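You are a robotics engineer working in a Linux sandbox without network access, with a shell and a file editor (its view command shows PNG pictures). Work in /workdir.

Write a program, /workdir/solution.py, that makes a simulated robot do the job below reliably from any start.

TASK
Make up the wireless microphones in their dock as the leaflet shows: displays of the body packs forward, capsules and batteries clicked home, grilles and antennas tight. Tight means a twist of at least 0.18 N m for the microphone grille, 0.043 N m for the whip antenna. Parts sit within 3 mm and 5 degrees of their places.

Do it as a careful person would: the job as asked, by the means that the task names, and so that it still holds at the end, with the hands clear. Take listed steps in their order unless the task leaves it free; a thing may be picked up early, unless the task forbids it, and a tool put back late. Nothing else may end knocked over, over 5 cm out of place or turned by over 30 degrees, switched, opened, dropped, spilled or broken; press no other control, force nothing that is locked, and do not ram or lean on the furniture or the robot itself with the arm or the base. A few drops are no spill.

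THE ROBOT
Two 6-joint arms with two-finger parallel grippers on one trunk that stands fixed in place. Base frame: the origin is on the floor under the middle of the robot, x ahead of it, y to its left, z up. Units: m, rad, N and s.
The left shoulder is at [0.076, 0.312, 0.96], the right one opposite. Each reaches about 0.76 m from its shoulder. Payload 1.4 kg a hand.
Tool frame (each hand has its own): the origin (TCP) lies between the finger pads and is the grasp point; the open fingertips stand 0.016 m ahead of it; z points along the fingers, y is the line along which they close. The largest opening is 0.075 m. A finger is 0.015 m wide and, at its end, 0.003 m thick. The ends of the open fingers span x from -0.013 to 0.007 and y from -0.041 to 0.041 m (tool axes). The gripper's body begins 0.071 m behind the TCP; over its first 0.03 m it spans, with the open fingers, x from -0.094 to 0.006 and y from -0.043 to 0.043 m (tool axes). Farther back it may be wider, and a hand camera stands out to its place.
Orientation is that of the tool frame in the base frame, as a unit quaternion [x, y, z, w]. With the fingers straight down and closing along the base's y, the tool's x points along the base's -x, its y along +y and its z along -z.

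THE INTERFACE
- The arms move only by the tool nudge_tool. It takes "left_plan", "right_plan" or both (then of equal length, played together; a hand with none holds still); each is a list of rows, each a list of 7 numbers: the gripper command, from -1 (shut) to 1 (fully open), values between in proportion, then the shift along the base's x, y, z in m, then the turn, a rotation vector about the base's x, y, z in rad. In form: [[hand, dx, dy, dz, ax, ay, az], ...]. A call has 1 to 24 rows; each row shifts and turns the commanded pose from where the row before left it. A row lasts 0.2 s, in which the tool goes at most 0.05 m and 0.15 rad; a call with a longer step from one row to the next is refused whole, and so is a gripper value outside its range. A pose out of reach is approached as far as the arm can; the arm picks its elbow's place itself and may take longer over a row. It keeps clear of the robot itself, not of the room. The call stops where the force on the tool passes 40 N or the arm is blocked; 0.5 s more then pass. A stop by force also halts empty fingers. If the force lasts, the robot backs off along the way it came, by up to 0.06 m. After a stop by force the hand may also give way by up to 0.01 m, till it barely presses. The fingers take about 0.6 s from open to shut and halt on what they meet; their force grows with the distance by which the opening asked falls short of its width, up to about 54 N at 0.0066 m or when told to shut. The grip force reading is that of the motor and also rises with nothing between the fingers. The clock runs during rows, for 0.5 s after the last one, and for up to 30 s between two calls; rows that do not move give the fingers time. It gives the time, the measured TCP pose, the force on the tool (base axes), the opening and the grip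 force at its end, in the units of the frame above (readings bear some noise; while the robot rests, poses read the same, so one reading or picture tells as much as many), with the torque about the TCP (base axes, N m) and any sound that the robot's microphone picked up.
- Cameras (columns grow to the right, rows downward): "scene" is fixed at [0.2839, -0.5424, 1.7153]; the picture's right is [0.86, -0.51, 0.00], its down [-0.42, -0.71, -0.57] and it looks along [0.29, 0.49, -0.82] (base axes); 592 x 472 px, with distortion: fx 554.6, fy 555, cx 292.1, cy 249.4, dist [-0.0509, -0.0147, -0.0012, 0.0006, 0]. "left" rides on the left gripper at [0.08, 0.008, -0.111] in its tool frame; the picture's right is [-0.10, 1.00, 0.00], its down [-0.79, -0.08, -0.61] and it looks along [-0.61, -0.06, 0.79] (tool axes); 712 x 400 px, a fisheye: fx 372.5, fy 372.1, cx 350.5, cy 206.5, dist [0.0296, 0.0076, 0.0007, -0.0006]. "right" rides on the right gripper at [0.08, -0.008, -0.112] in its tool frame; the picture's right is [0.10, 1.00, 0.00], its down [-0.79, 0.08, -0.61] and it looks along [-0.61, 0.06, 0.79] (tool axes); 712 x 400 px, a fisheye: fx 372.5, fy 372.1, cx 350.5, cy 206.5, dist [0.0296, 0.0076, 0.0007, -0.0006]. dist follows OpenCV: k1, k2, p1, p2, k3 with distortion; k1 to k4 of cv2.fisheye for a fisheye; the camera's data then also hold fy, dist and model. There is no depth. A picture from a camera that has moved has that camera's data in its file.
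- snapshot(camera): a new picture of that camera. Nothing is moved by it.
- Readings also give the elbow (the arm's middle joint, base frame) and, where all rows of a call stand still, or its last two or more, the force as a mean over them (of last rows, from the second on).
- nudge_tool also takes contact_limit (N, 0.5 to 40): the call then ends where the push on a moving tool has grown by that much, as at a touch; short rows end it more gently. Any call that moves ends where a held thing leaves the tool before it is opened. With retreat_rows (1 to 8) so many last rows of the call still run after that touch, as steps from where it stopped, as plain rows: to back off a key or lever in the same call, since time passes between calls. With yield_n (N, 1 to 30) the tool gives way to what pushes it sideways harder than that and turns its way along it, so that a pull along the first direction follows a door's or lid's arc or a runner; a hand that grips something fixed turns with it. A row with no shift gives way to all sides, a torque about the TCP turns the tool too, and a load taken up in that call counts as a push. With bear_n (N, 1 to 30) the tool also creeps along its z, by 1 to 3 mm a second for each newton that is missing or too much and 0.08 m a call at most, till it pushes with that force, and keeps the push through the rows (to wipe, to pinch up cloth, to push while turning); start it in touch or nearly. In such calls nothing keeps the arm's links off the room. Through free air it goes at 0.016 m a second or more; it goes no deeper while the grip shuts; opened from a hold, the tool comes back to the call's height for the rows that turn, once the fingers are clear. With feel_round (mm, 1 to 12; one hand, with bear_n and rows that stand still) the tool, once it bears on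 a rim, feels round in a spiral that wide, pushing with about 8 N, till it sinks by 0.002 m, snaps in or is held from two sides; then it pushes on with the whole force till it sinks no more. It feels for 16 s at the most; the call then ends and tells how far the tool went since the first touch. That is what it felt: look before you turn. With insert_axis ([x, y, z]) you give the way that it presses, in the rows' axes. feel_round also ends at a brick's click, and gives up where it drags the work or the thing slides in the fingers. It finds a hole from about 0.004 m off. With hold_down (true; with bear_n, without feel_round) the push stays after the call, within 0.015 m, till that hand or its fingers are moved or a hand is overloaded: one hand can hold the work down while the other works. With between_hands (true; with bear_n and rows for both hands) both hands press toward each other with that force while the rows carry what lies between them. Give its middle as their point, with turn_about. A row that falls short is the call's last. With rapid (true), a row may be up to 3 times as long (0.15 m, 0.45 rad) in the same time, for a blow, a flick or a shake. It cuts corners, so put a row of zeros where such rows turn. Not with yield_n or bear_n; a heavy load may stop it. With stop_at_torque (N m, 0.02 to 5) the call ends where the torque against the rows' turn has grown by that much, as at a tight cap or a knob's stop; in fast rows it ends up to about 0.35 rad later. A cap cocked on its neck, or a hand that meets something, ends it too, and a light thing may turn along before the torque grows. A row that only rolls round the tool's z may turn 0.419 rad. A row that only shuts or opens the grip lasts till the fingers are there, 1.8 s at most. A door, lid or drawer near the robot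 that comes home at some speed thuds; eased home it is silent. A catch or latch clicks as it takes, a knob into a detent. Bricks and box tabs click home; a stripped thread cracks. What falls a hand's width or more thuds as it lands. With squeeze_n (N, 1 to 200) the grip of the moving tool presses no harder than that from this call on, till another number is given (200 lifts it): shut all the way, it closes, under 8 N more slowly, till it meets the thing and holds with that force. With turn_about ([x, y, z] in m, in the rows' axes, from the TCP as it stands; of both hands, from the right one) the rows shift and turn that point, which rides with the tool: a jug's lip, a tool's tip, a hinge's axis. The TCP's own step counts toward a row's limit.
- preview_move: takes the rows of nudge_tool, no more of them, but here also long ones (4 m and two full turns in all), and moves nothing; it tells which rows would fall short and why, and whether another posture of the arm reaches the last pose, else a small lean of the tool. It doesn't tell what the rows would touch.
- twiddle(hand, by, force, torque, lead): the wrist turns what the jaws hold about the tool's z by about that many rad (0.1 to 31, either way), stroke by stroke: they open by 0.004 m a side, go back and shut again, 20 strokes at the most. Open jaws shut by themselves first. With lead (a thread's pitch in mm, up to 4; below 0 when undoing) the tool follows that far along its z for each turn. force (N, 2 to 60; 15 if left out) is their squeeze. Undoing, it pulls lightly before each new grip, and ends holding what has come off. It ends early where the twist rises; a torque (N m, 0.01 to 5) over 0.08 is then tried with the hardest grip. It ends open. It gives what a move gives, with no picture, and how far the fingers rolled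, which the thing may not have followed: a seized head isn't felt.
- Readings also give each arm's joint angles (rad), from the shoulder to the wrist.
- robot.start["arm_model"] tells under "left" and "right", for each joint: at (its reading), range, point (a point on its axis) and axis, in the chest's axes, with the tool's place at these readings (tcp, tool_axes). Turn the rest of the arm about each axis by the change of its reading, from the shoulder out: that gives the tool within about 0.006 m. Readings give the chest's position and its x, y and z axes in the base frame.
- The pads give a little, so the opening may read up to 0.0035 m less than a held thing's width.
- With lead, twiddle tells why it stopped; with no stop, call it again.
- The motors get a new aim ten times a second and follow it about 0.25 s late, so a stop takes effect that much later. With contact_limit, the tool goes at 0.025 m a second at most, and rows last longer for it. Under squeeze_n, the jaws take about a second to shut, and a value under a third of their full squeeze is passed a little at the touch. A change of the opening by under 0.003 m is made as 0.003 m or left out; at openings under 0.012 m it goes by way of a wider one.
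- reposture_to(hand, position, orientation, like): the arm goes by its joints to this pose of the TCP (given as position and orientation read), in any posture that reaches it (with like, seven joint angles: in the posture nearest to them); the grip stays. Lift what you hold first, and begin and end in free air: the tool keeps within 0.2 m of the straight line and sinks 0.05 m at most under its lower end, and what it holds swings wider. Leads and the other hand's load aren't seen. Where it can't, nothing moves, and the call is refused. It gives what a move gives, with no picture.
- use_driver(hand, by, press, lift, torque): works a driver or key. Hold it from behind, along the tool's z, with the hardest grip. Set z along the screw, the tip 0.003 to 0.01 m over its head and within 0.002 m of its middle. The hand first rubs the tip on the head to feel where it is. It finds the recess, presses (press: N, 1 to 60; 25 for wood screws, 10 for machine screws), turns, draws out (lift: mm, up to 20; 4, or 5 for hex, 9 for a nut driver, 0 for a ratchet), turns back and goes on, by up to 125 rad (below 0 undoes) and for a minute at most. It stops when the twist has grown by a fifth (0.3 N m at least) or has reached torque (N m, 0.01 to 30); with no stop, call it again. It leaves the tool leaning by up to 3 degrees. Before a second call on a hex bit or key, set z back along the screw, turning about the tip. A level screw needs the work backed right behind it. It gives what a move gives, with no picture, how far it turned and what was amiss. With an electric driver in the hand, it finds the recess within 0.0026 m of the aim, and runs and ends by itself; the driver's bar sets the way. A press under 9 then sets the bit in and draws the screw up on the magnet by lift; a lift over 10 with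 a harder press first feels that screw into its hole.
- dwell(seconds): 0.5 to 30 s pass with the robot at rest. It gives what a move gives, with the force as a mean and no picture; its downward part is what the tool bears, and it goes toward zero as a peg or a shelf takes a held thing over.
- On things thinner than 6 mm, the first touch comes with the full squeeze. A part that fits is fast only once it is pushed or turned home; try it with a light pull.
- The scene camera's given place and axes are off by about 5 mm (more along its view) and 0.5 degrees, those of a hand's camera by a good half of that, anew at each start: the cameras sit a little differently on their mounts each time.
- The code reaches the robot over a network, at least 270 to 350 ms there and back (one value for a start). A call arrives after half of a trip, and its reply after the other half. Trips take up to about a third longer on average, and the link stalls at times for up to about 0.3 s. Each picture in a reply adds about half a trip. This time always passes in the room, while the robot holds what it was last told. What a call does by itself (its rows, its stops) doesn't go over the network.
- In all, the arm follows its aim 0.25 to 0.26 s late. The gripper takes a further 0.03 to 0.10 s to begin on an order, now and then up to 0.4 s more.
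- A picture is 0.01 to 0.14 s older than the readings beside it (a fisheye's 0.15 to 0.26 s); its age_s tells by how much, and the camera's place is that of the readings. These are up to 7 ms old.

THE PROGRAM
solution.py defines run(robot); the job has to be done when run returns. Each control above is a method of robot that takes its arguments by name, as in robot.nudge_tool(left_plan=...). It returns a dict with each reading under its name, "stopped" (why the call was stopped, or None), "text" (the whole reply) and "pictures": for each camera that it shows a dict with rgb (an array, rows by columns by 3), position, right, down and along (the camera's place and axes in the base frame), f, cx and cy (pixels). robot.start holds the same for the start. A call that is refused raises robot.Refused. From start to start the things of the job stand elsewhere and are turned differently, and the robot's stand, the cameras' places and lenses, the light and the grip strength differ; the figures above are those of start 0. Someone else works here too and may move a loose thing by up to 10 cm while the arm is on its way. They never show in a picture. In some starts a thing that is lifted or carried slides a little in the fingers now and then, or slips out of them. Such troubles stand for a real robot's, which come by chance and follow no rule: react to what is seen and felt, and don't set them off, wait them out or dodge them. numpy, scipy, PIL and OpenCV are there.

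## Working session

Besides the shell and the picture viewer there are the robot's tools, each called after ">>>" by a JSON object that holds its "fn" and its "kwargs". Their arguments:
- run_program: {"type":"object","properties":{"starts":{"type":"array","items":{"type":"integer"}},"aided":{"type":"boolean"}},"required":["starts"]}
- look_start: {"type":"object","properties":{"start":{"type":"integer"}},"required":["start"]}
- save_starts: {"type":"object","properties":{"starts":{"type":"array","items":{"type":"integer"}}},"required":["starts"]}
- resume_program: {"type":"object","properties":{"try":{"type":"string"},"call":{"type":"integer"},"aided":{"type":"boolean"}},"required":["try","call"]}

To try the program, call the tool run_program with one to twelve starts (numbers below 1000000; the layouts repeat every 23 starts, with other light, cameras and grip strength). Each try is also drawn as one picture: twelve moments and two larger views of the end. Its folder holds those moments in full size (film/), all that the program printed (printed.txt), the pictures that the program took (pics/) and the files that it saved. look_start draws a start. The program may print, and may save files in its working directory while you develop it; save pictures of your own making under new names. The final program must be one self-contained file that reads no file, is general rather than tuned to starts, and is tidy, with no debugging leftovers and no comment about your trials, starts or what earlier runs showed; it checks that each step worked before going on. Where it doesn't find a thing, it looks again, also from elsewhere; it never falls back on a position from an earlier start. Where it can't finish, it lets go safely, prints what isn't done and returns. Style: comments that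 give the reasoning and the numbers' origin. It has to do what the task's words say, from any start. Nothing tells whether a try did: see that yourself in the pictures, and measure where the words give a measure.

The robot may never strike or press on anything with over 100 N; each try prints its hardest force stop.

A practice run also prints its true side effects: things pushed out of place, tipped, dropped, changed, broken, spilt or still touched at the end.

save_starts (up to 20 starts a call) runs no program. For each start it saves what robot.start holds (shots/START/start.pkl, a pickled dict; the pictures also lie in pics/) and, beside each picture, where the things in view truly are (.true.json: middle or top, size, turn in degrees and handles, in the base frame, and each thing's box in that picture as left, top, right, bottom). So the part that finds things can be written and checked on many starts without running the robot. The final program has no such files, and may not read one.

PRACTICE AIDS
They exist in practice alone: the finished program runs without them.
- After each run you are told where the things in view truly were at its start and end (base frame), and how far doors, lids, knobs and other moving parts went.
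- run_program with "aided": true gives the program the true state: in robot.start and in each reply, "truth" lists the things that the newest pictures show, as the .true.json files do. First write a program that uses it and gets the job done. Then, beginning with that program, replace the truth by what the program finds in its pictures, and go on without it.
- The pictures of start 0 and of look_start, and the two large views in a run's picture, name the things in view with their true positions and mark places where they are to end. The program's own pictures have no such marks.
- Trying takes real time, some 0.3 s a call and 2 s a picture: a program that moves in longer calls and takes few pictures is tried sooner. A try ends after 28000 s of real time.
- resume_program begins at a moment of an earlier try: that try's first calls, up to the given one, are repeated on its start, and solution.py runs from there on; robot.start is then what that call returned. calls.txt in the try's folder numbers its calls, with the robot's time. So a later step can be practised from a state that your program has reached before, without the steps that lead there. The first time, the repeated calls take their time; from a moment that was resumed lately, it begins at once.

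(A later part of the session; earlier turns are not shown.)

>>> {"fn": "run_program", "kwargs": {"starts": [219,220,221,222,223,224,225,226,227,228,229,230]}}

```text
start 219: the program ran to its end; ended at 2829 s after 1632 calls; force stops 0; side effects: none; picture: runs/064_start219/film.png
truly, at the start (base frame, m): charging dock middle [0.63, -0.16, 0.765], turned 98.0 degrees; microphone handle middle [0.501, 0.048, 0.758], turned -84.0 degrees; red channel ring middle [0.35, 0.028, 0.748], turned 6.0 degrees; microphone handle middle [0.611, 0.157, 0.758], turned -127.0 degrees; blue channel ring middle [0.512, -0.195, 0.748], turned -105.0 degrees; black body pack middle [0.363, -0.173, 0.786], turned -177.0 degrees; beige body pack middle [0.623, -0.527, 0.786], turned -8.0 degrees; microphone capsule middle [0.421, -0.079, 0.752], turned 159.0 degrees; microphone grille middle [0.573, -0.428, 0.77], turned -156.0 degrees; microphone capsule middle [0.511, -0.285, 0.752], turned 147.0 degrees; microphone grille middle [0.493, -0.061, 0.77], turned 108.0 degrees; whip antenna middle [0.437, -0.36, 0.788], turned -85.0 degrees; slim battery middle [0.37, -0.372, 0.749], turned 168.0 degrees; whip antenna middle [0.44, -0.4, 0.788], turned -85.0 degrees; slim battery middle [0.528, -0.587, 0.749], turned 48.0 degrees; parts holder middle [0.442, -0.422, 0.75], turned -85.0 degrees
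truly, at the end (base frame, m): charging dock middle [0.629, -0.158, 0.765], turned 98.0 degrees; microphone handle middle [0.639, -0.28, 0.834], turned 126.0 degrees; red channel ring middle [0.639, -0.279, 0.893], turned -22.0 degrees; microphone handle middle [0.628, -0.205, 0.834], turned 149.0 degrees; blue channel ring middle [0.628, -0.204, 0.893], turned 138.0 degrees; black body pack middle [0.615, -0.129, 0.796], turned 97.0 degrees; beige body pack middle [0.605, -0.048, 0.796], turned 98.0 degrees; microphone grille middle [0.639, -0.28, 0.927], turned -158.0 degrees; microphone grille middle [0.628, -0.205, 0.927], turned -34.0 degrees; whip antenna middle [0.614, -0.107, 0.876], turned -17.0 degrees; slim battery middle [0.618, -0.138, 0.818], turned 97.0 degrees; whip antenna middle [0.604, -0.026, 0.876], turned -7.0 degrees; slim battery middle [0.608, -0.057, 0.818], turned 98.0 degrees; parts holder middle [0.442, -0.422, 0.75], turned -86.0 degrees
CH1 handle: the handle is not where it was thought to be
CH1 capsule: the capsule slipped out of the right hand
the right arm was stopped: stopped in row 1 (right hand): the held thing left the tool; the commanded pose is now the measured one

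start 220: the program ran to its end; ended at 3107 s after 1867 calls; force stops 0; side effects: none; picture: runs/064_start220/film.png
truly, at the start (base frame, m): charging dock middle [0.607, -0.019, 0.765], turned 102.0 degrees; microphone handle middle [0.425, 0.204, 0.758], turned -93.0 degrees; red channel ring middle [0.425, 0.385, 0.748], turned 43.0 degrees; microphone handle middle [0.604, 0.308, 0.758], turned -92.0 degrees; blue channel ring middle [0.467, 0.102, 0.748], turned 165.0 degrees; black body pack middle [0.631, -0.294, 0.786], turned -30.0 degrees; beige body pack middle [0.381, -0.135, 0.786], turned -24.0 degrees; microphone capsule middle [0.454, 0.019, 0.752], turned 34.0 degrees; microphone grille middle [0.389, -0.229, 0.77], turned 2.0 degrees; microphone capsule middle [0.374, 0.028, 0.752], turned 97.0 degrees; microphone grille middle [0.651, -0.427, 0.77], turned -171.0 degrees; whip antenna middle [0.468, -0.275, 0.788], turned -90.0 degrees; slim battery middle [0.344, -0.35, 0.749], turned 111.0 degrees; whip antenna middle [0.468, -0.315, 0.788], turned -90.0 degrees; slim battery middle [0.374, -0.489, 0.749], turned 119.0 degrees; parts holder middle [0.468, -0.337, 0.75], turned -90.0 degrees
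truly, at the end (base frame, m): charging dock middle [0.606, -0.016, 0.765], turned 102.0 degrees; microphone handle middle [0.623, -0.138, 0.834], turned -173.0 degrees; red channel ring middle [0.623, -0.138, 0.893], turned -131.0 degrees; microphone handle middle [0.607, -0.064, 0.834], turned 167.0 degrees; blue channel ring middle [0.608, -0.064, 0.893], turned 65.0 degrees; black body pack middle [0.59, 0.011, 0.796], turned 100.0 degrees; beige body pack middle [0.573, 0.091, 0.796], turned 101.0 degrees; microphone grille middle [0.623, -0.138, 0.927], turned -51.0 degrees; microphone grille middle [0.607, -0.064, 0.927], turned 106.0 degrees; whip antenna middle [0.588, 0.033, 0.876], turned -34.0 degrees; slim battery middle [0.593, 0.003, 0.817], turned 100.0 degrees; whip antenna middle [0.571, 0.113, 0.876], turned -13.0 degrees; slim battery middle [0.577, 0.083, 0.817], turned 101.0 degrees; parts holder middle [0.468, -0.337, 0.75], turned -90.0 degrees
CH2 handle: the left arm was stopped: it fell short
the left arm would come too near the robot itself
CH3 battery: the right arm was stopped: stopped in row 1 (right hand): the held thing left the tool; the commanded pose is now the measured one
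the battery slipped out of the right hand
CH3 battery: the right arm was stopped: stopped in row 1 (right hand): the held thing left the tool; the commanded pose is now the measured one
the battery slipped out of the right hand

start 221: the program ran to its end; ended at 2584 s after 1544 calls; force stops 0; side effects: none; picture: runs/064_start221/film.png
truly, at the start (base frame, m): charging dock middle [0.56, 0.016, 0.765], turned 62.0 degrees; microphone handle middle [0.426, 0.248, 0.758], turned -93.0 degrees; red channel ring middle [0.297, 0.22, 0.748], turned -141.0 degrees; microphone handle middle [0.403, 0.364, 0.758], turned -84.0 degrees; blue channel ring middle [0.391, 0.146, 0.748], turned -19.0 degrees; black body pack middle [0.403, -0.454, 0.786], turned 79.0 degrees; beige body pack middle [0.632, -0.329, 0.786], turned 17.0 degrees; microphone capsule middle [0.382, 0.043, 0.752], turned 66.0 degrees; microphone grille middle [0.306, -0.27, 0.77], turned 2.0 degrees; microphone capsule middle [0.499, -0.2, 0.752], turned 117.0 degrees; microphone grille middle [0.306, -0.342, 0.77], turned -69.0 degrees; whip antenna middle [0.386, -0.198, 0.788], turned -88.0 degrees; slim battery middle [0.362, -0.035, 0.749], turned 174.0 degrees; whip antenna middle [0.387, -0.238, 0.788], turned -88.0 degrees; slim battery middle [0.593, -0.244, 0.749], turned -13.0 degrees; parts holder middle [0.388, -0.26, 0.75], turned -88.0 degrees
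truly, at the end (base frame, m): charging dock middle [0.56, 0.018, 0.765], turned 62.0 degrees; microphone handle middle [0.496, -0.086, 0.834], turned -67.0 degrees; red channel ring middle [0.495, -0.086, 0.893], turned -127.0 degrees; microphone handle middle [0.532, -0.019, 0.834], turned 166.0 degrees; blue channel ring middle [0.531, -0.019, 0.893], turned -93.0 degrees; black body pack middle [0.565, 0.049, 0.796], turned 60.0 degrees; beige body pack middle [0.604, 0.121, 0.796], turned 62.0 degrees; microphone grille middle [0.532, -0.019, 0.927], turned -126.0 degrees; whip antenna middle [0.578, 0.067, 0.876], turned -38.0 degrees; slim battery middle [0.563, 0.04, 0.818], turned 60.0 degrees; whip antenna middle [0.616, 0.139, 0.876], turned -25.0 degrees; slim battery middle [0.602, 0.112, 0.817], turned 62.0 degrees; parts holder middle [0.387, -0.261, 0.75], turned -88.0 degrees

start 222: the program ran to its end; ended at 2610 s after 1471 calls; force stops 0; side effects: none; picture: runs/064_start222/film.png
truly, at the start (base frame, m): charging dock middle [0.436, -0.158, 0.765], turned -146.0 degrees; microphone handle middle [0.255, 0.036, 0.758], turned -78.0 degrees; red channel ring middle [0.468, 0.209, 0.748], turned 139.0 degrees; microphone handle middle [0.273, 0.153, 0.758], turned -68.0 degrees; blue channel ring middle [0.207, -0.271, 0.748], turned 158.0 degrees; black body pack middle [0.215, -0.157, 0.786], turned 22.0 degrees; beige body pack middle [0.522, -0.498, 0.786], turned -92.0 degrees; microphone capsule middle [0.202, -0.064, 0.752], turned 176.0 degrees; microphone grille middle [0.201, -0.425, 0.77], turned 84.0 degrees; microphone capsule middle [0.467, 0.017, 0.752], turned 92.0 degrees; microphone grille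 middle [0.208, -0.553, 0.77], turned 128.0 degrees; whip antenna middle [0.295, -0.349, 0.788], turned -64.0 degrees; slim battery middle [0.49, -0.349, 0.749], turned -61.0 degrees; whip antenna middle [0.313, -0.385, 0.788], turned -64.0 degrees; slim battery middle [0.294, -0.544, 0.749], turned -57.0 degrees; parts holder middle [0.322, -0.405, 0.75], turned -64.0 degrees
truly, at the end (base frame, m): charging dock middle [0.434, -0.159, 0.765], turned -146.0 degrees; microphone handle middle [0.54, -0.097, 0.834], turned -158.0 degrees; red channel ring middle [0.541, -0.097, 0.893], turned 85.0 degrees; microphone handle middle [0.477, -0.14, 0.834], turned -165.0 degrees; blue channel ring middle [0.477, -0.14, 0.893], turned -157.0 degrees; black body pack middle [0.415, -0.185, 0.796], turned -146.0 degrees; beige body pack middle [0.347, -0.23, 0.796], turned -146.0 degrees; microphone grille middle [0.54, -0.097, 0.927], turned -173.0 degrees; microphone grille middle [0.477, -0.14, 0.927], turned 95.0 degrees; whip antenna middle [0.396, -0.196, 0.876], turned -41.0 degrees; slim battery middle [0.422, -0.178, 0.818], turned 34.0 degrees; whip antenna middle [0.328, -0.241, 0.876], turned -22.0 degrees; slim battery middle [0.353, -0.224, 0.818], turned 34.0 degrees; parts holder middle [0.321, -0.403, 0.75], turned -64.0 degrees

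start 223: the program ran to its end; ended at 2872 s after 1762 calls; force stops 0; side effects: none; picture: runs/064_start223/film.png
truly, at the start (base frame, m): charging dock middle [0.661, 0.022, 0.765], turned 80.0 degrees; microphone handle middle [0.51, 0.237, 0.758], turned -92.0 degrees; red channel ring middle [0.381, 0.437, 0.748], turned 18.0 degrees; microphone handle middle [0.483, 0.325, 0.758], turned -101.0 degrees; blue channel ring middle [0.46, -0.162, 0.748], turned 173.0 degrees; black body pack middle [0.519, -0.453, 0.786], turned -168.0 degrees; beige body pack middle [0.366, -0.449, 0.786], turned -10.0 degrees; microphone capsule middle [0.374, -0.029, 0.752], turned 6.0 degrees; microphone grille middle [0.474, 0.16, 0.77], turned -168.0 degrees; microphone capsule middle [0.357, 0.04, 0.752], turned -164.0 degrees; microphone grille middle [0.353, -0.149, 0.77], turned 58.0 degrees; whip antenna middle [0.442, -0.237, 0.788], turned -97.0 degrees; slim battery middle [0.454, -0.056, 0.749], turned -127.0 degrees; whip antenna middle [0.437, -0.276, 0.788], turned -97.0 degrees; slim battery middle [0.655, -0.224, 0.749], turned 139.0 degrees; parts holder middle [0.434, -0.298, 0.75], turned -97.0 degrees
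truly, at the end (base frame, m): charging dock middle [0.595, 0.071, 0.765], turned 101.0 degrees; microphone handle middle [0.61, -0.05, 0.834], turned -3.0 degrees; microphone handle middle [0.596, 0.024, 0.834], turned 170.0 degrees; blue channel ring middle [0.596, 0.024, 0.893], turned 130.0 degrees; black body pack middle [0.58, 0.098, 0.796], turned 99.0 degrees; beige body pack middle [0.565, 0.179, 0.796], turned 100.0 degrees; microphone grille middle [0.596, 0.024, 0.927], turned 40.0 degrees; microphone grille middle [0.61, -0.05, 0.927], turned 91.0 degrees; whip antenna middle [0.578, 0.12, 0.876], turned -47.0 degrees; slim battery middle [0.583, 0.09, 0.817], turned 99.0 degrees; whip antenna middle [0.563, 0.201, 0.876], turned -46.0 degrees; slim battery middle [0.569, 0.171, 0.817], turned 99.0 degrees; parts holder middle [0.433, -0.294, 0.75], turned -97.0 degrees
CH2 blue ring: the blue ring is not where it was thought to be
CH3 battery: the right arm would come too near the robot itself

start 224: the program ran to its end; ended at 2629 s after 1560 calls; force stops 0; side effects: none; picture: runs/064_start224/film.png
truly, at the start (base frame, m): charging dock middle [0.605, -0.018, 0.765], turned -88.0 degrees; microphone handle middle [0.477, 0.207, 0.758], turned -93.0 degrees; red channel ring middle [0.472, -0.031, 0.748], turned -81.0 degrees; microphone handle middle [0.658, 0.235, 0.758], turned -102.0 degrees; blue channel ring middle [0.409, 0.045, 0.748], turned 44.0 degrees; black body pack middle [0.696, -0.288, 0.786], turned -70.0 degrees; beige body pack middle [0.439, -0.49, 0.786], turned 59.0 degrees; microphone capsule middle [0.484, 0.026, 0.752], turned 101.0 degrees; microphone grille middle [0.455, -0.103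, 0.77], turned -102.0 degrees; microphone capsule middle [0.458, 0.137, 0.752], turned 41.0 degrees; microphone grille middle [0.598, -0.286, 0.77], turned -166.0 degrees; whip antenna middle [0.489, -0.281, 0.788], turned -90.0 degrees; slim battery middle [0.422, -0.199, 0.749], turned -32.0 degrees; whip antenna middle [0.488, -0.321, 0.788], turned -90.0 degrees; slim battery middle [0.69, -0.389, 0.749], turned 143.0 degrees; parts holder middle [0.488, -0.343, 0.75], turned -90.0 degrees
truly, at the end (base frame, m): charging dock middle [0.605, -0.02, 0.765], turned -89.0 degrees; microphone handle middle [0.611, 0.027, 0.834], turned -175.0 degrees; red channel ring middle [0.611, 0.103, 0.893], turned -95.0 degrees; microphone handle middle [0.61, 0.103, 0.834], turned -151.0 degrees; blue channel ring middle [0.611, 0.027, 0.893], turned -40.0 degrees; black body pack middle [0.616, -0.049, 0.796], turned -89.0 degrees; beige body pack middle [0.617, -0.132, 0.796], turned -89.0 degrees; microphone grille middle [0.61, 0.103, 0.927], turned -130.0 degrees; microphone grille middle [0.611, 0.027, 0.927], turned -174.0 degrees; whip antenna middle [0.614, -0.071, 0.876], turned -39.0 degrees; slim battery middle [0.614, -0.04, 0.818], turned 91.0 degrees; whip antenna middle [0.616, -0.154, 0.876], turned -58.0 degrees; slim battery middle [0.615, -0.123, 0.818], turned 91.0 degrees; parts holder middle [0.488, -0.343, 0.75], turned -90.0 degrees
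CH2 handle: the left arm was stopped: stopped in row 5 (left hand): the held thing left the tool; the commanded pose is now the measured one
the handle slipped out of the left hand

start 225: the program ran to its end; ended at 9194 s after 4844 calls; force stops 0; side effects: none; picture: runs/064_start225/film.png
truly, at the start (base frame, m): charging dock middle [0.541, 0.038, 0.765], turned -83.0 degrees; microphone handle middle [0.441, 0.245, 0.758], turned -94.0 degrees; red channel ring middle [0.427, 0.054, 0.748], turned -150.0 degrees; microphone handle middle [0.579, 0.342, 0.758], turned -91.0 degrees; blue channel ring middle [0.365, 0.001, 0.748], turned 4.0 degrees; black body pack middle [0.459, -0.198, 0.786], turned 104.0 degrees; beige body pack middle [0.367, -0.334, 0.786], turned -2.0 degrees; microphone capsule middle [0.435, 0.163, 0.752], turned -90.0 degrees; microphone grille middle [0.685, -0.062, 0.77], turned 113.0 degrees; microphone capsule middle [0.38, 0.112, 0.752], turned -38.0 degrees; microphone grille middle [0.686, -0.151, 0.77], turned 176.0 degrees; whip antenna middle [0.454, -0.285, 0.788], turned -81.0 degrees; slim battery middle [0.604, -0.218, 0.749], turned -17.0 degrees; whip antenna middle [0.46, -0.325, 0.788], turned -81.0 degrees; slim battery middle [0.367, -0.22, 0.749], turned 71.0 degrees; parts holder middle [0.463, -0.346, 0.75], turned -81.0 degrees
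truly, at the end (base frame, m): charging dock middle [0.543, -0.016, 0.765], turned -83.0 degrees; microphone handle middle [0.602, 0.232, 0.759], turned 177.0 degrees; microphone handle middle [0.545, 0.031, 0.834], turned -101.0 degrees; blue channel ring middle [0.545, 0.03, 0.893], turned 1.0 degrees; beige body pack middle [0.567, -0.125, 0.796], turned -84.0 degrees; microphone grille middle [0.685, -0.062, 0.77], turned 113.0 degrees; microphone grille middle [0.686, -0.151, 0.77], turned 176.0 degrees; whip antenna middle [0.557, -0.066, 0.876], turned -26.0 degrees; slim battery middle [0.604, -0.218, 0.749], turned -17.0 degrees; whip antenna middle [0.461, -0.324, 0.788], turned -82.0 degrees; slim battery middle [0.367, -0.22, 0.749], turned 71.0 degrees; parts holder middle [0.464, -0.346, 0.75], turned -82.0 degrees
CH1 red ring: the dock is gone from its place
CH1 red ring: the dock is gone from its place
CH1 red ring: the dock is gone from its place
CH1 red ring: the dock is gone from its place
CH1 red ring: the dock is gone from its place
CH1 red ring: the dock is gone from its place
CH1 red ring: the dock is gone from its place
CH1 red ring: the dock is gone from its place
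CH2 blue ring: the dock is gone from its place
CH2 blue ring: the dock is gone from its place
CH1 capsule: the right arm was stopped: stopped in row 4 (right hand): the arm was blocked (hand on something outside); the commanded pose is now the measured one
CH1 capsule: the capsule is gone from its place
CH1 capsule: the capsule is gone from its place
CH1 capsule: the capsule is gone from its place
CH1 capsule: the capsule is gone from its place
CH1 capsule: the capsule is gone from its place
CH1 capsule: it is nowhere to be seen
CH1 capsule: it is nowhere to be seen
CH2 capsule: the dock is gone from its place
CH2 capsule: the capsule is not where it was thought to be
CH2 capsule: the capsule is gone from its place
CH2 capsule: it is nowhere to be seen
CH2 capsule: the capsule is gone from its place
CH2 capsule: it is nowhere to be seen
CH2 capsule: the capsule is gone from its place
CH2 capsule: the capsule is gone from its place
CH4 antenna: the dock is gone from its place
CH4 antenna: the dock is gone from its place
CH4 antenna: the dock is gone from its place
CH4 antenna: the dock is gone from its place
CH4 antenna: the dock is gone from its place
CH4 antenna: the dock is gone from its place
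CH4 antenna: the dock is gone from its place
not done: CH1 red ring
not done: CH1 capsule
not done: CH2 capsule
not done: CH1 grille
not done: CH2 grille
not done: CH4 antenna
not done: CH3 battery
not done: CH4 battery

start 226: the program ran to its end; ended at 2821 s after 1596 calls; force stops 0; side effects: none; picture: runs/064_start226/film.png
truly, at the start (base frame, m): charging dock middle [0.609, 0.036, 0.765], turned -107.0 degrees; microphone handle middle [0.493, 0.263, 0.758], turned -85.0 degrees; red channel ring middle [0.393, -0.027, 0.748], turned -138.0 degrees; microphone handle middle [0.478, 0.354, 0.758], turned -106.0 degrees; blue channel ring middle [0.447, 0.152, 0.748], turned 13.0 degrees; black body pack middle [0.622, -0.219, 0.786], turned -9.0 degrees; beige body pack middle [0.352, -0.323, 0.786], turned 135.0 degrees; microphone capsule middle [0.498, -0.198, 0.752], turned 150.0 degrees; microphone grille middle [0.571, -0.296, 0.77], turned 140.0 degrees; microphone capsule middle [0.455, 0.042, 0.752], turned -16.0 degrees; microphone grille middle [0.431, -0.123, 0.77], turned -30.0 degrees; whip antenna middle [0.43, -0.226, 0.788], turned -90.0 degrees; slim battery middle [0.352, -0.108, 0.749], turned 162.0 degrees; whip antenna middle [0.43, -0.266, 0.788], turned -90.0 degrees; slim battery middle [0.497, -0.29, 0.749], turned 7.0 degrees; parts holder middle [0.43, -0.288, 0.75], turned -90.0 degrees
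truly, at the end (base frame, m): charging dock middle [0.608, 0.033, 0.765], turned -107.0 degrees; microphone handle middle [0.651, 0.148, 0.834], turned 137.0 degrees; red channel ring middle [0.652, 0.148, 0.893], turned 96.0 degrees; microphone handle middle [0.629, 0.075, 0.834], turned 72.0 degrees; blue channel ring middle [0.629, 0.075, 0.893], turned 170.0 degrees; black body pack middle [0.609, 0.001, 0.796], turned -107.0 degrees; beige body pack middle [0.585, -0.077, 0.796], turned -107.0 degrees; microphone grille middle [0.629, 0.075, 0.927], turned -102.0 degrees; microphone grille middle [0.651, 0.148, 0.927], turned -151.0 degrees; whip antenna middle [0.6, -0.019, 0.876], turned -66.0 degrees; slim battery middle [0.609, 0.01, 0.818], turned 73.0 degrees; whip antenna middle [0.577, -0.098, 0.876], turned -42.0 degrees; slim battery middle [0.586, -0.068, 0.818], turned 73.0 degrees; parts holder middle [0.43, -0.288, 0.75], turned -90.0 degrees
CH1 handle: the left arm was stopped: it fell short
the left arm would come too near the robot itself

start 227: the program ran to its end; ended at 3069 s after 1805 calls; force stops 0; side effects: none; picture: runs/064_start227/film.png
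truly, at the start (base frame, m): charging dock middle [0.581, 0.122, 0.765], turned -58.0 degrees; microphone handle middle [0.392, 0.238, 0.758], turned -35.0 degrees; red channel ring middle [0.316, -0.004, 0.748], turned -78.0 degrees; microphone handle middle [0.284, 0.258, 0.758], turned -41.0 degrees; blue channel ring middle [0.331, 0.084, 0.748], turned 136.0 degrees; black body pack middle [0.39, 0.1, 0.786], turned -46.0 degrees; beige body pack middle [0.386, -0.058, 0.786], turned 72.0 degrees; microphone capsule middle [0.185, 0.094, 0.752], turned -147.0 degrees; microphone grille middle [0.625, -0.144, 0.77], turned 108.0 degrees; microphone capsule middle [0.295, 0.118, 0.752], turned -123.0 degrees; microphone grille middle [0.433, 0.007, 0.77], turned 132.0 degrees; whip antenna middle [0.484, -0.137, 0.788], turned -40.0 degrees; slim battery middle [0.736, -0.276, 0.749], turned 46.0 degrees; whip antenna middle [0.515, -0.163, 0.788], turned -40.0 degrees; slim battery middle [0.651, -0.237, 0.749], turned 133.0 degrees; parts holder middle [0.531, -0.177, 0.75], turned -40.0 degrees
truly, at the end (base frame, m): charging dock middle [0.581, 0.121, 0.765], turned -58.0 degrees; microphone handle middle [0.523, 0.23, 0.834], turned -119.0 degrees; red channel ring middle [0.524, 0.229, 0.893], turned -57.0 degrees; microphone handle middle [0.564, 0.164, 0.834], turned -108.0 degrees; blue channel ring middle [0.565, 0.164, 0.893], turned 47.0 degrees; black body pack middle [0.605, 0.1, 0.796], turned -58.0 degrees; beige body pack middle [0.649, 0.03, 0.796], turned -58.0 degrees; microphone grille middle [0.564, 0.164, 0.927], turned 58.0 degrees; microphone grille middle [0.523, 0.23, 0.927], turned -176.0 degrees; whip antenna middle [0.615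, 0.08, 0.876], turned -8.0 degrees; slim battery middle [0.642, 0.037, 0.818], turned 122.0 degrees; whip antenna middle [0.658, 0.011, 0.876], turned -18.0 degrees; slim battery middle [0.598, 0.106, 0.817], turned 122.0 degrees

start 228: the program ran to its end; ended at 2675 s after 1499 calls; force stops 0; side effects: none; picture: runs/064_start228/film.png
truly, at the start (base frame, m): charging dock middle [0.505, 0.052, 0.765], turned -86.0 degrees; microphone handle middle [0.529, 0.254, 0.758], turned -91.0 degrees; red channel ring middle [0.384, 0.125, 0.748], turned -10.0 degrees; microphone handle middle [0.47, 0.351, 0.758], turned -101.0 degrees; blue channel ring middle [0.374, 0.036, 0.748], turned -19.0 degrees; black body pack middle [0.666, -0.385, 0.786], turned -41.0 degrees; beige body pack middle [0.649, -0.277, 0.786], turned 139.0 degrees; microphone capsule middle [0.536, -0.173, 0.752], turned -172.0 degrees; microphone grille middle [0.394, -0.139, 0.77], turned 159.0 degrees; microphone capsule middle [0.607, 0.139, 0.752], turned -84.0 degrees; microphone grille middle [0.559, -0.262, 0.77], turned -64.0 degrees; whip antenna middle [0.47, -0.216, 0.788], turned -97.0 degrees; slim battery middle [0.368, -0.268, 0.749], turned -52.0 degrees; whip antenna middle [0.465, -0.256, 0.788], turned -97.0 degrees; slim battery middle [0.471, -0.449, 0.749], turned 77.0 degrees; parts holder middle [0.462, -0.278, 0.75], turned -97.0 degrees
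truly, at the end (base frame, m): charging dock middle [0.505, 0.051, 0.765], turned -86.0 degrees; microphone handle middle [0.504, 0.174, 0.834], turned -142.0 degrees; red channel ring middle [0.504, 0.173, 0.893], turned -37.0 degrees; microphone handle middle [0.509, 0.097, 0.834], turned -105.0 degrees; blue channel ring middle [0.51, 0.097, 0.893], turned 15.0 degrees; black body pack middle [0.517, 0.021, 0.796], turned -86.0 degrees; beige body pack middle [0.523, -0.06, 0.796], turned -86.0 degrees; microphone grille middle [0.504, 0.174, 0.927], turned 151.0 degrees; microphone grille middle [0.509, 0.097, 0.927], turned -99.0 degrees; whip antenna middle [0.517, -0.001, 0.876], turned -32.0 degrees; slim battery middle [0.515, 0.03, 0.818], turned 94.0 degrees; whip antenna middle [0.523, -0.082, 0.876], turned -50.0 degrees; slim battery middle [0.521, -0.051, 0.817], turned 94.0 degrees; parts holder middle [0.462, -0.277, 0.75], turned -96.0 degrees
CH3 battery: the battery is not where it was thought to be

start 229: the program ran to its end; ended at 2545 s after 1457 calls; force stops 0; side effects: none; picture: runs/064_start229/film.png
truly, at the start (base frame, m): charging dock middle [0.539, -0.056, 0.765], turned 72.0 degrees; microphone handle middle [0.418, 0.153, 0.758], turned -89.0 degrees; red channel ring middle [0.278, -0.045, 0.748], turned -136.0 degrees; microphone handle middle [0.477, 0.256, 0.758], turned -122.0 degrees; blue channel ring middle [0.246, 0.151, 0.748], turned -123.0 degrees; black body pack middle [0.381, -0.224, 0.786], turned -10.0 degrees; beige body pack middle [0.57, -0.415, 0.786], turned -67.0 degrees; microphone capsule middle [0.334, 0.006, 0.752], turned 8.0 degrees; microphone grille middle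 [0.363, -0.114, 0.77], turned 178.0 degrees; microphone capsule middle [0.282, 0.041, 0.752], turned 23.0 degrees; microphone grille middle [0.242, -0.342, 0.77], turned 140.0 degrees; whip antenna middle [0.323, -0.345, 0.788], turned -82.0 degrees; slim battery middle [0.528, -0.303, 0.749], turned 16.0 degrees; whip antenna middle [0.329, -0.385, 0.788], turned -82.0 degrees; slim battery middle [0.448, -0.421, 0.749], turned 21.0 degrees; parts holder middle [0.332, -0.406, 0.75], turned -82.0 degrees
truly, at the end (base frame, m): charging dock middle [0.539, -0.054, 0.765], turned 72.0 degrees; microphone handle middle [0.518, -0.095, 0.834], turned 7.0 degrees; red channel ring middle [0.494, -0.168, 0.893], turned 173.0 degrees; microphone handle middle [0.494, -0.168, 0.834], turned -149.0 degrees; blue channel ring middle [0.518, -0.095, 0.893], turned 136.0 degrees; black body pack middle [0.539, -0.023, 0.796], turned 71.0 degrees; beige body pack middle [0.565, 0.056, 0.796], turned 71.0 degrees; microphone grille middle [0.494, -0.168, 0.927], turned 123.0 degrees; microphone grille middle [0.518, -0.095, 0.927], turned -177.0 degrees; whip antenna middle [0.548, -0.003, 0.876], turned -30.0 degrees; slim battery middle [0.538, -0.032, 0.818], turned 71.0 degrees; whip antenna middle [0.574, 0.076, 0.876], turned -100.0 degrees; slim battery middle [0.564, 0.047, 0.818], turned 71.0 degrees; parts holder middle [0.332, -0.405, 0.75], turned -82.0 degrees
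CH1 handle: the handle is not where it was thought to be
CH2 handle: the handle is gone from its place

start 230: the program ran to its end; ended at 3754 s after 2124 calls; force stops 0; side effects: none; picture: runs/064_start230/film.png
truly, at the start (base frame, m): charging dock middle [0.701, 0.007, 0.765], turned -65.0 degrees; microphone handle middle [0.58, 0.254, 0.758], turned -97.0 degrees; red channel ring middle [0.485, 0.149, 0.748], turned -174.0 degrees; microphone handle middle [0.582, 0.323, 0.758], turned -93.0 degrees; blue channel ring middle [0.449, 0.246, 0.748], turned 101.0 degrees; black body pack middle [0.752, -0.378, 0.786], turned 175.0 degrees; beige body pack middle [0.537, -0.067, 0.786], turned 158.0 degrees; microphone capsule middle [0.464, 0.332, 0.752], turned 98.0 degrees; microphone grille middle [0.476, 0.038, 0.77], turned 42.0 degrees; microphone capsule middle [0.56, 0.097, 0.752], turned 179.0 degrees; microphone grille middle [0.531, -0.157, 0.77], turned -52.0 degrees; whip antenna middle [0.541, -0.245, 0.788], turned -82.0 degrees; slim battery middle [0.45, -0.159, 0.749], turned 22.0 degrees; whip antenna middle [0.547, -0.285, 0.788], turned -82.0 degrees; slim battery middle [0.449, -0.261, 0.749], turned -128.0 degrees; parts holder middle [0.55, -0.307, 0.75], turned -82.0 degrees
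truly, at the end (base frame, m): charging dock middle [0.702, 0.005, 0.765], turned -65.0 degrees; microphone handle middle [0.69, 0.05, 0.834], turned -115.0 degrees; red channel ring middle [0.658, 0.12, 0.893], turned -37.0 degrees; microphone handle middle [0.659, 0.12, 0.834], turned 27.0 degrees; blue channel ring middle [0.69, 0.05, 0.893], turned 88.0 degrees; black body pack middle [0.723, -0.018, 0.796], turned -65.0 degrees; beige body pack middle [0.758, -0.092, 0.796], turned -67.0 degrees; microphone grille middle [0.69, 0.05, 0.927], turned 72.0 degrees; microphone grille middle [0.659, 0.12, 0.927], turned 81.0 degrees; whip antenna middle [0.764, -0.113, 0.876], turned -7.0 degrees; slim battery middle [0.752, -0.085, 0.817], turned 113.0 degrees; whip antenna middle [0.731, -0.039, 0.876], turned -93.0 degrees; slim battery middle [0.718, -0.011, 0.818], turned 115.0 degrees
CH1 capsule: the capsule has turned in the hand
CH2 capsule: the left arm was stopped: stopped in row 3 (left hand): the held thing left the tool; the commanded pose is now the measured one
the capsule slipped out of the left hand
CH1 grille: the left arm was stopped: stopped in row 6 (left hand): the held thing left the tool; the commanded pose is now the measured one
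the grille slipped out of the left hand
CH2 grille: the left arm was stopped: stopped in row 4 (left hand): the held thing left the tool; the commanded pose is now the measured one
the beige pack slipped out of the left hand
CH2 grille: a pose is out of reach of the left arm
CH4 beige pack: the beige pack has turned in the hand
```

```bash
cd /workdir; cmp solution.py dev/final_064.py && echo same; ls runs/064_start225 | head; ls runs/064_start225/pics | wc -l; cat runs/064_start225/printed.txt | head -80; wc -l solution.py; ls src
```

```text
same
calls.txt
film
film.png
pics
printed.txt
solution.py
2362
CH1 red ring: the dock is gone from its place
CH1 red ring: the dock is gone from its place
CH1 red ring: the dock is gone from its place
CH1 red ring: the dock is gone from its place
CH1 red ring: the dock is gone from its place
CH1 red ring: the dock is gone from its place
CH1 red ring: the dock is gone from its place
CH1 red ring: the dock is gone from its place
CH2 blue ring: the dock is gone from its place
CH2 blue ring: the dock is gone from its place
CH1 capsule: the right arm was stopped: stopped in row 4 (right hand): the arm was blocked (hand on something outside); the commanded pose is now the measured one
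CH1 capsule: the capsule is gone from its place
CH1 capsule: the capsule is gone from its place
CH1 capsule: the capsule is gone from its place
CH1 capsule: the capsule is gone from its place
CH1 capsule: the capsule is gone from its place
CH1 capsule: it is nowhere to be seen
CH1 capsule: it is nowhere to be seen
CH2 capsule: the dock is gone from its place
CH2 capsule: the capsule is not where it was thought to be
CH2 capsule: the capsule is gone from its place
CH2 capsule: it is nowhere to be seen
CH2 capsule: the capsule is gone from its place
CH2 capsule: it is nowhere to be seen
CH2 capsule: the capsule is gone from its place
CH2 capsule: the capsule is gone from its place
CH4 antenna: the dock is gone from its place
CH4 antenna: the dock is gone from its place
CH4 antenna: the dock is gone from its place
CH4 antenna: the dock is gone from its place
CH4 antenna: the dock is gone from its place
CH4 antenna: the dock is gone from its place
CH4 antenna: the dock is gone from its place
not done: CH1 red ring
not done: CH1 capsule
not done: CH2 capsule
not done: CH1 grille
not done: CH2 grille
not done: CH4 antenna
not done: CH3 battery
not done: CH4 battery
3446 solution.py
a_geometry.py
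b_shapes.py
c_vision.py
c_vision2.py
d_arm.py
e_sight.py
e_world.py
f_plan.py
g_skills.py
h_fitting.py
h_making_way.py
i_job.py
```

View /workdir/runs/064_start225/film.png

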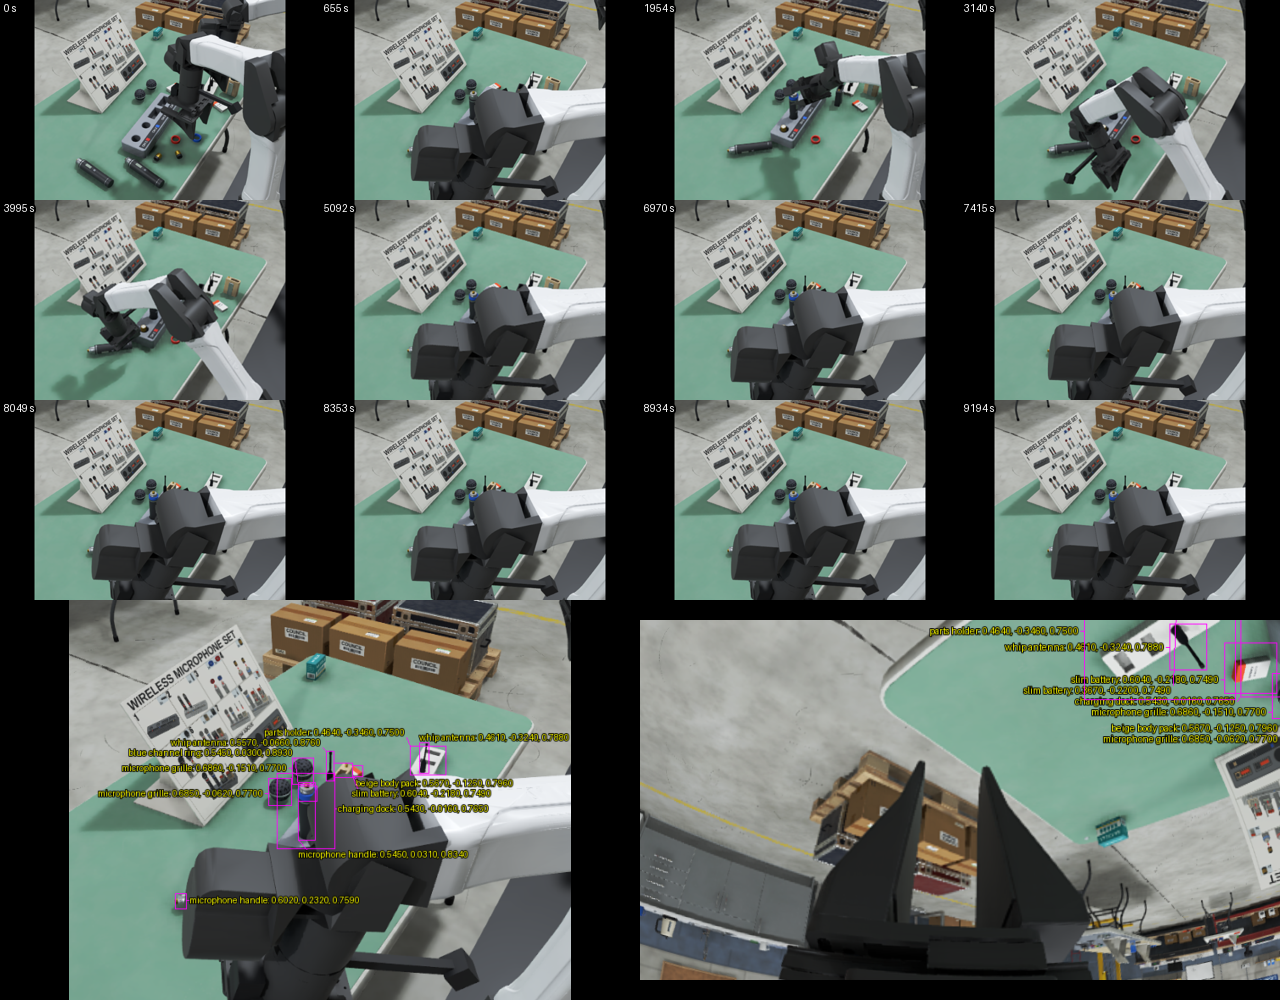

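```bash
cd /workdir; head -c 9000 runs/064_start225/calls.txt | cut -c1-160 | head -150; ls runs/064_start225/pics | grep scene | grep png | head -60 | tr '\n' ' '
```

```text
1 0.2 s snapshot
2 4.0 s preview_move
3 7.1 s nudge_tool
4 7.5 s preview_move
5 10.7 s nudge_tool
6 11.0 s snapshot
7 12.2 s preview_move
8 17.8 s nudge_tool
9 18.1 s preview_move
10 19.2 s nudge_tool
11 19.5 s snapshot
12 22.0 s preview_move
13 24.1 s nudge_tool
14 24.4 s snapshot
15 27.4 s preview_move
16 31.5 s nudge_tool
17 31.9 s snapshot
18 33.5 s preview_move
19 37.6 s nudge_tool
20 38.0 s snapshot
21 38.8 s preview_move
22 43.5 s nudge_tool
23 43.9 s preview_move
24 49.5 s nudge_tool
25 49.8 s preview_move
26 50.9 s nudge_tool
27 51.2 s snapshot
28 53.1 s preview_move
29 54.9 s nudge_tool
30 55.3 s snapshot
31 56.7 s preview_move
32 60.8 s nudge_tool
33 61.1 s snapshot
34 62.1 s preview_move
35 66.0 s nudge_tool
36 66.3 s snapshot
37 67.2 s preview_move
38 71.8 s nudge_tool
39 72.2 s preview_move
40 75.5 s nudge_tool
41 75.9 s snapshot
42 79.5 s nudge_tool
43 79.9 s preview_move
44 82.7 s nudge_tool
45 83.0 s snapshot
46 84.7 s preview_move
47 86.3 s nudge_tool
48 87.3 s nudge_tool
49 87.6 s snapshot
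50 89.4 s nudge_tool
51 90.4 s nudge_tool
52 91.4 s nudge_tool
53 92.4 s nudge_tool
54 93.6 s nudge_tool
55 95.4 s nudge_tool
56 96.9 s nudge_tool
57 97.2 s snapshot
58 98.5 s preview_move
59 104.2 s nudge_tool
60 104.5 s preview_move
61 105.8 s nudge_tool
62 106.2 s snapshot
63 106.9 s preview_move
64 112.0 s nudge_tool
65 112.3 s snapshot
66 113.6 s snapshot
67 114.7 s preview_move
68 116.3 s nudge_tool
69 116.7 s snapshot
70 117.9 s snapshot
71 119.4 s nudge_tool
72 119.7 s snapshot
73 121.0 s snapshot
74 122.5 s nudge_tool
75 123.8 s nudge_tool
76 125.0 s nudge_tool
77 126.3 s nudge_tool
78 127.6 s nudge_tool
79 128.9 s nudge_tool
80 129.9 s nudge_tool
81 130.2 s snapshot
82 132.1 s nudge_tool
83 133.1 s nudge_tool
84 134.1 s nudge_tool
85 134.5 s snapshot
86 135.8 s snapshot
87 137.4 s nudge_tool
88 138.6 s nudge_tool
89 139.0 s snapshot
90 140.3 s snapshot
91 141.8 s nudge_tool
92 143.1 s nudge_tool
93 144.4 s nudge_tool
94 145.7 s nudge_tool
95 146.9 s nudge_tool
96 148.1 s nudge_tool
97 149.3 s nudge_tool
98 150.4 s nudge_tool
99 150.7 s snapshot
100 152.3 s nudge_tool
101 152.6 s snapshot
102 154.1 s snapshot
103 156.2 s nudge_tool
104 157.4 s nudge_tool
105 157.8 s snapshot
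106 159.0 s snapshot
107 160.9 s nudge_tool
108 162.3 s nudge_tool
109 163.5 s nudge_tool
110 164.8 s nudge_tool
111 166.1 s nudge_tool
112 167.3 s nudge_tool
113 168.4 s nudge_tool
114 168.7 s snapshot
115 170.0 s nudge_tool
116 171.1 s nudge_tool
117 171.4 s snapshot
118 172.7 s snapshot
119 174.2 s nudge_tool
120 175.5 s nudge_tool
121 176.9 s nudge_tool
122 178.1 s nudge_tool
123 179.6 s nudge_tool
124 180.8 s nudge_tool
125 182.0 s nudge_tool
126 183.3 s nudge_tool
127 184.3 s nudge_tool
128 184.6 s snapshot
129 185.9 s snapshot
130 188.2 s nudge_tool
131 188.5 s preview_move
132 190.5 s nudge_tool
133 190.8 s snapshot
134 191.4 s preview_move
135 196.7 s nudge_tool
136 197.1 s preview_move
137 201.9 s nudge_tool
138 202.3 s snapshot
139 203.3 s preview_move
140 207.7 s nudge_tool
141 208.1 s snapshot
142 210.3 s preview_move
143 214.7 s nudge_tool
144 215.1 s snapshot
145 221.1 s nudge_tool
146 221.5 s preview_move
147 224.7 s nudge_tool
148 225.0 s snapshot
149 225.6 s preview_move
150 227.2 s nudge_tool
000_scene.png 001_scene.png 007_scene.png 1021_scene.png 1022_scene.png 1095_scene.png 1106_scene.png 1253_scene.png 1384_scene.png 1430_scene.png 1441_scene.png 1582_scene.png 165_scene.png 1721_scene.png 1885_scene.png 1980_scene.png 1981_scene.png 2119_scene.png 2130_scene.png 2255_scene.png 2273_scene.png 2465_scene.png 258_scene.png 2606_scene.png 2639_scene.png 275_scene.png 2820_scene.png 294_scene.png 2985_scene.png 3112_scene.png 313_scene.png 3257_scene.png 337_scene.png 357_scene.png 3738_scene.png 3767_scene.png 378_scene.png 3917_scene.png 3929_scene.png 3972_scene.png 404_scene.png 4111_scene.png 4153_scene.png 4167_scene.png 4303_scene.png 433_scene.png 4342_scene.png 4386_scene.png 4420_scene.png 4463_scene.png 4496_scene.png 452_scene.png 4632_scene.png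 4668_scene.png 4715_scene.png 4751_scene.png 475_scene.png 4775_scene.png 4851_scene.png 4891_scene.png 
```

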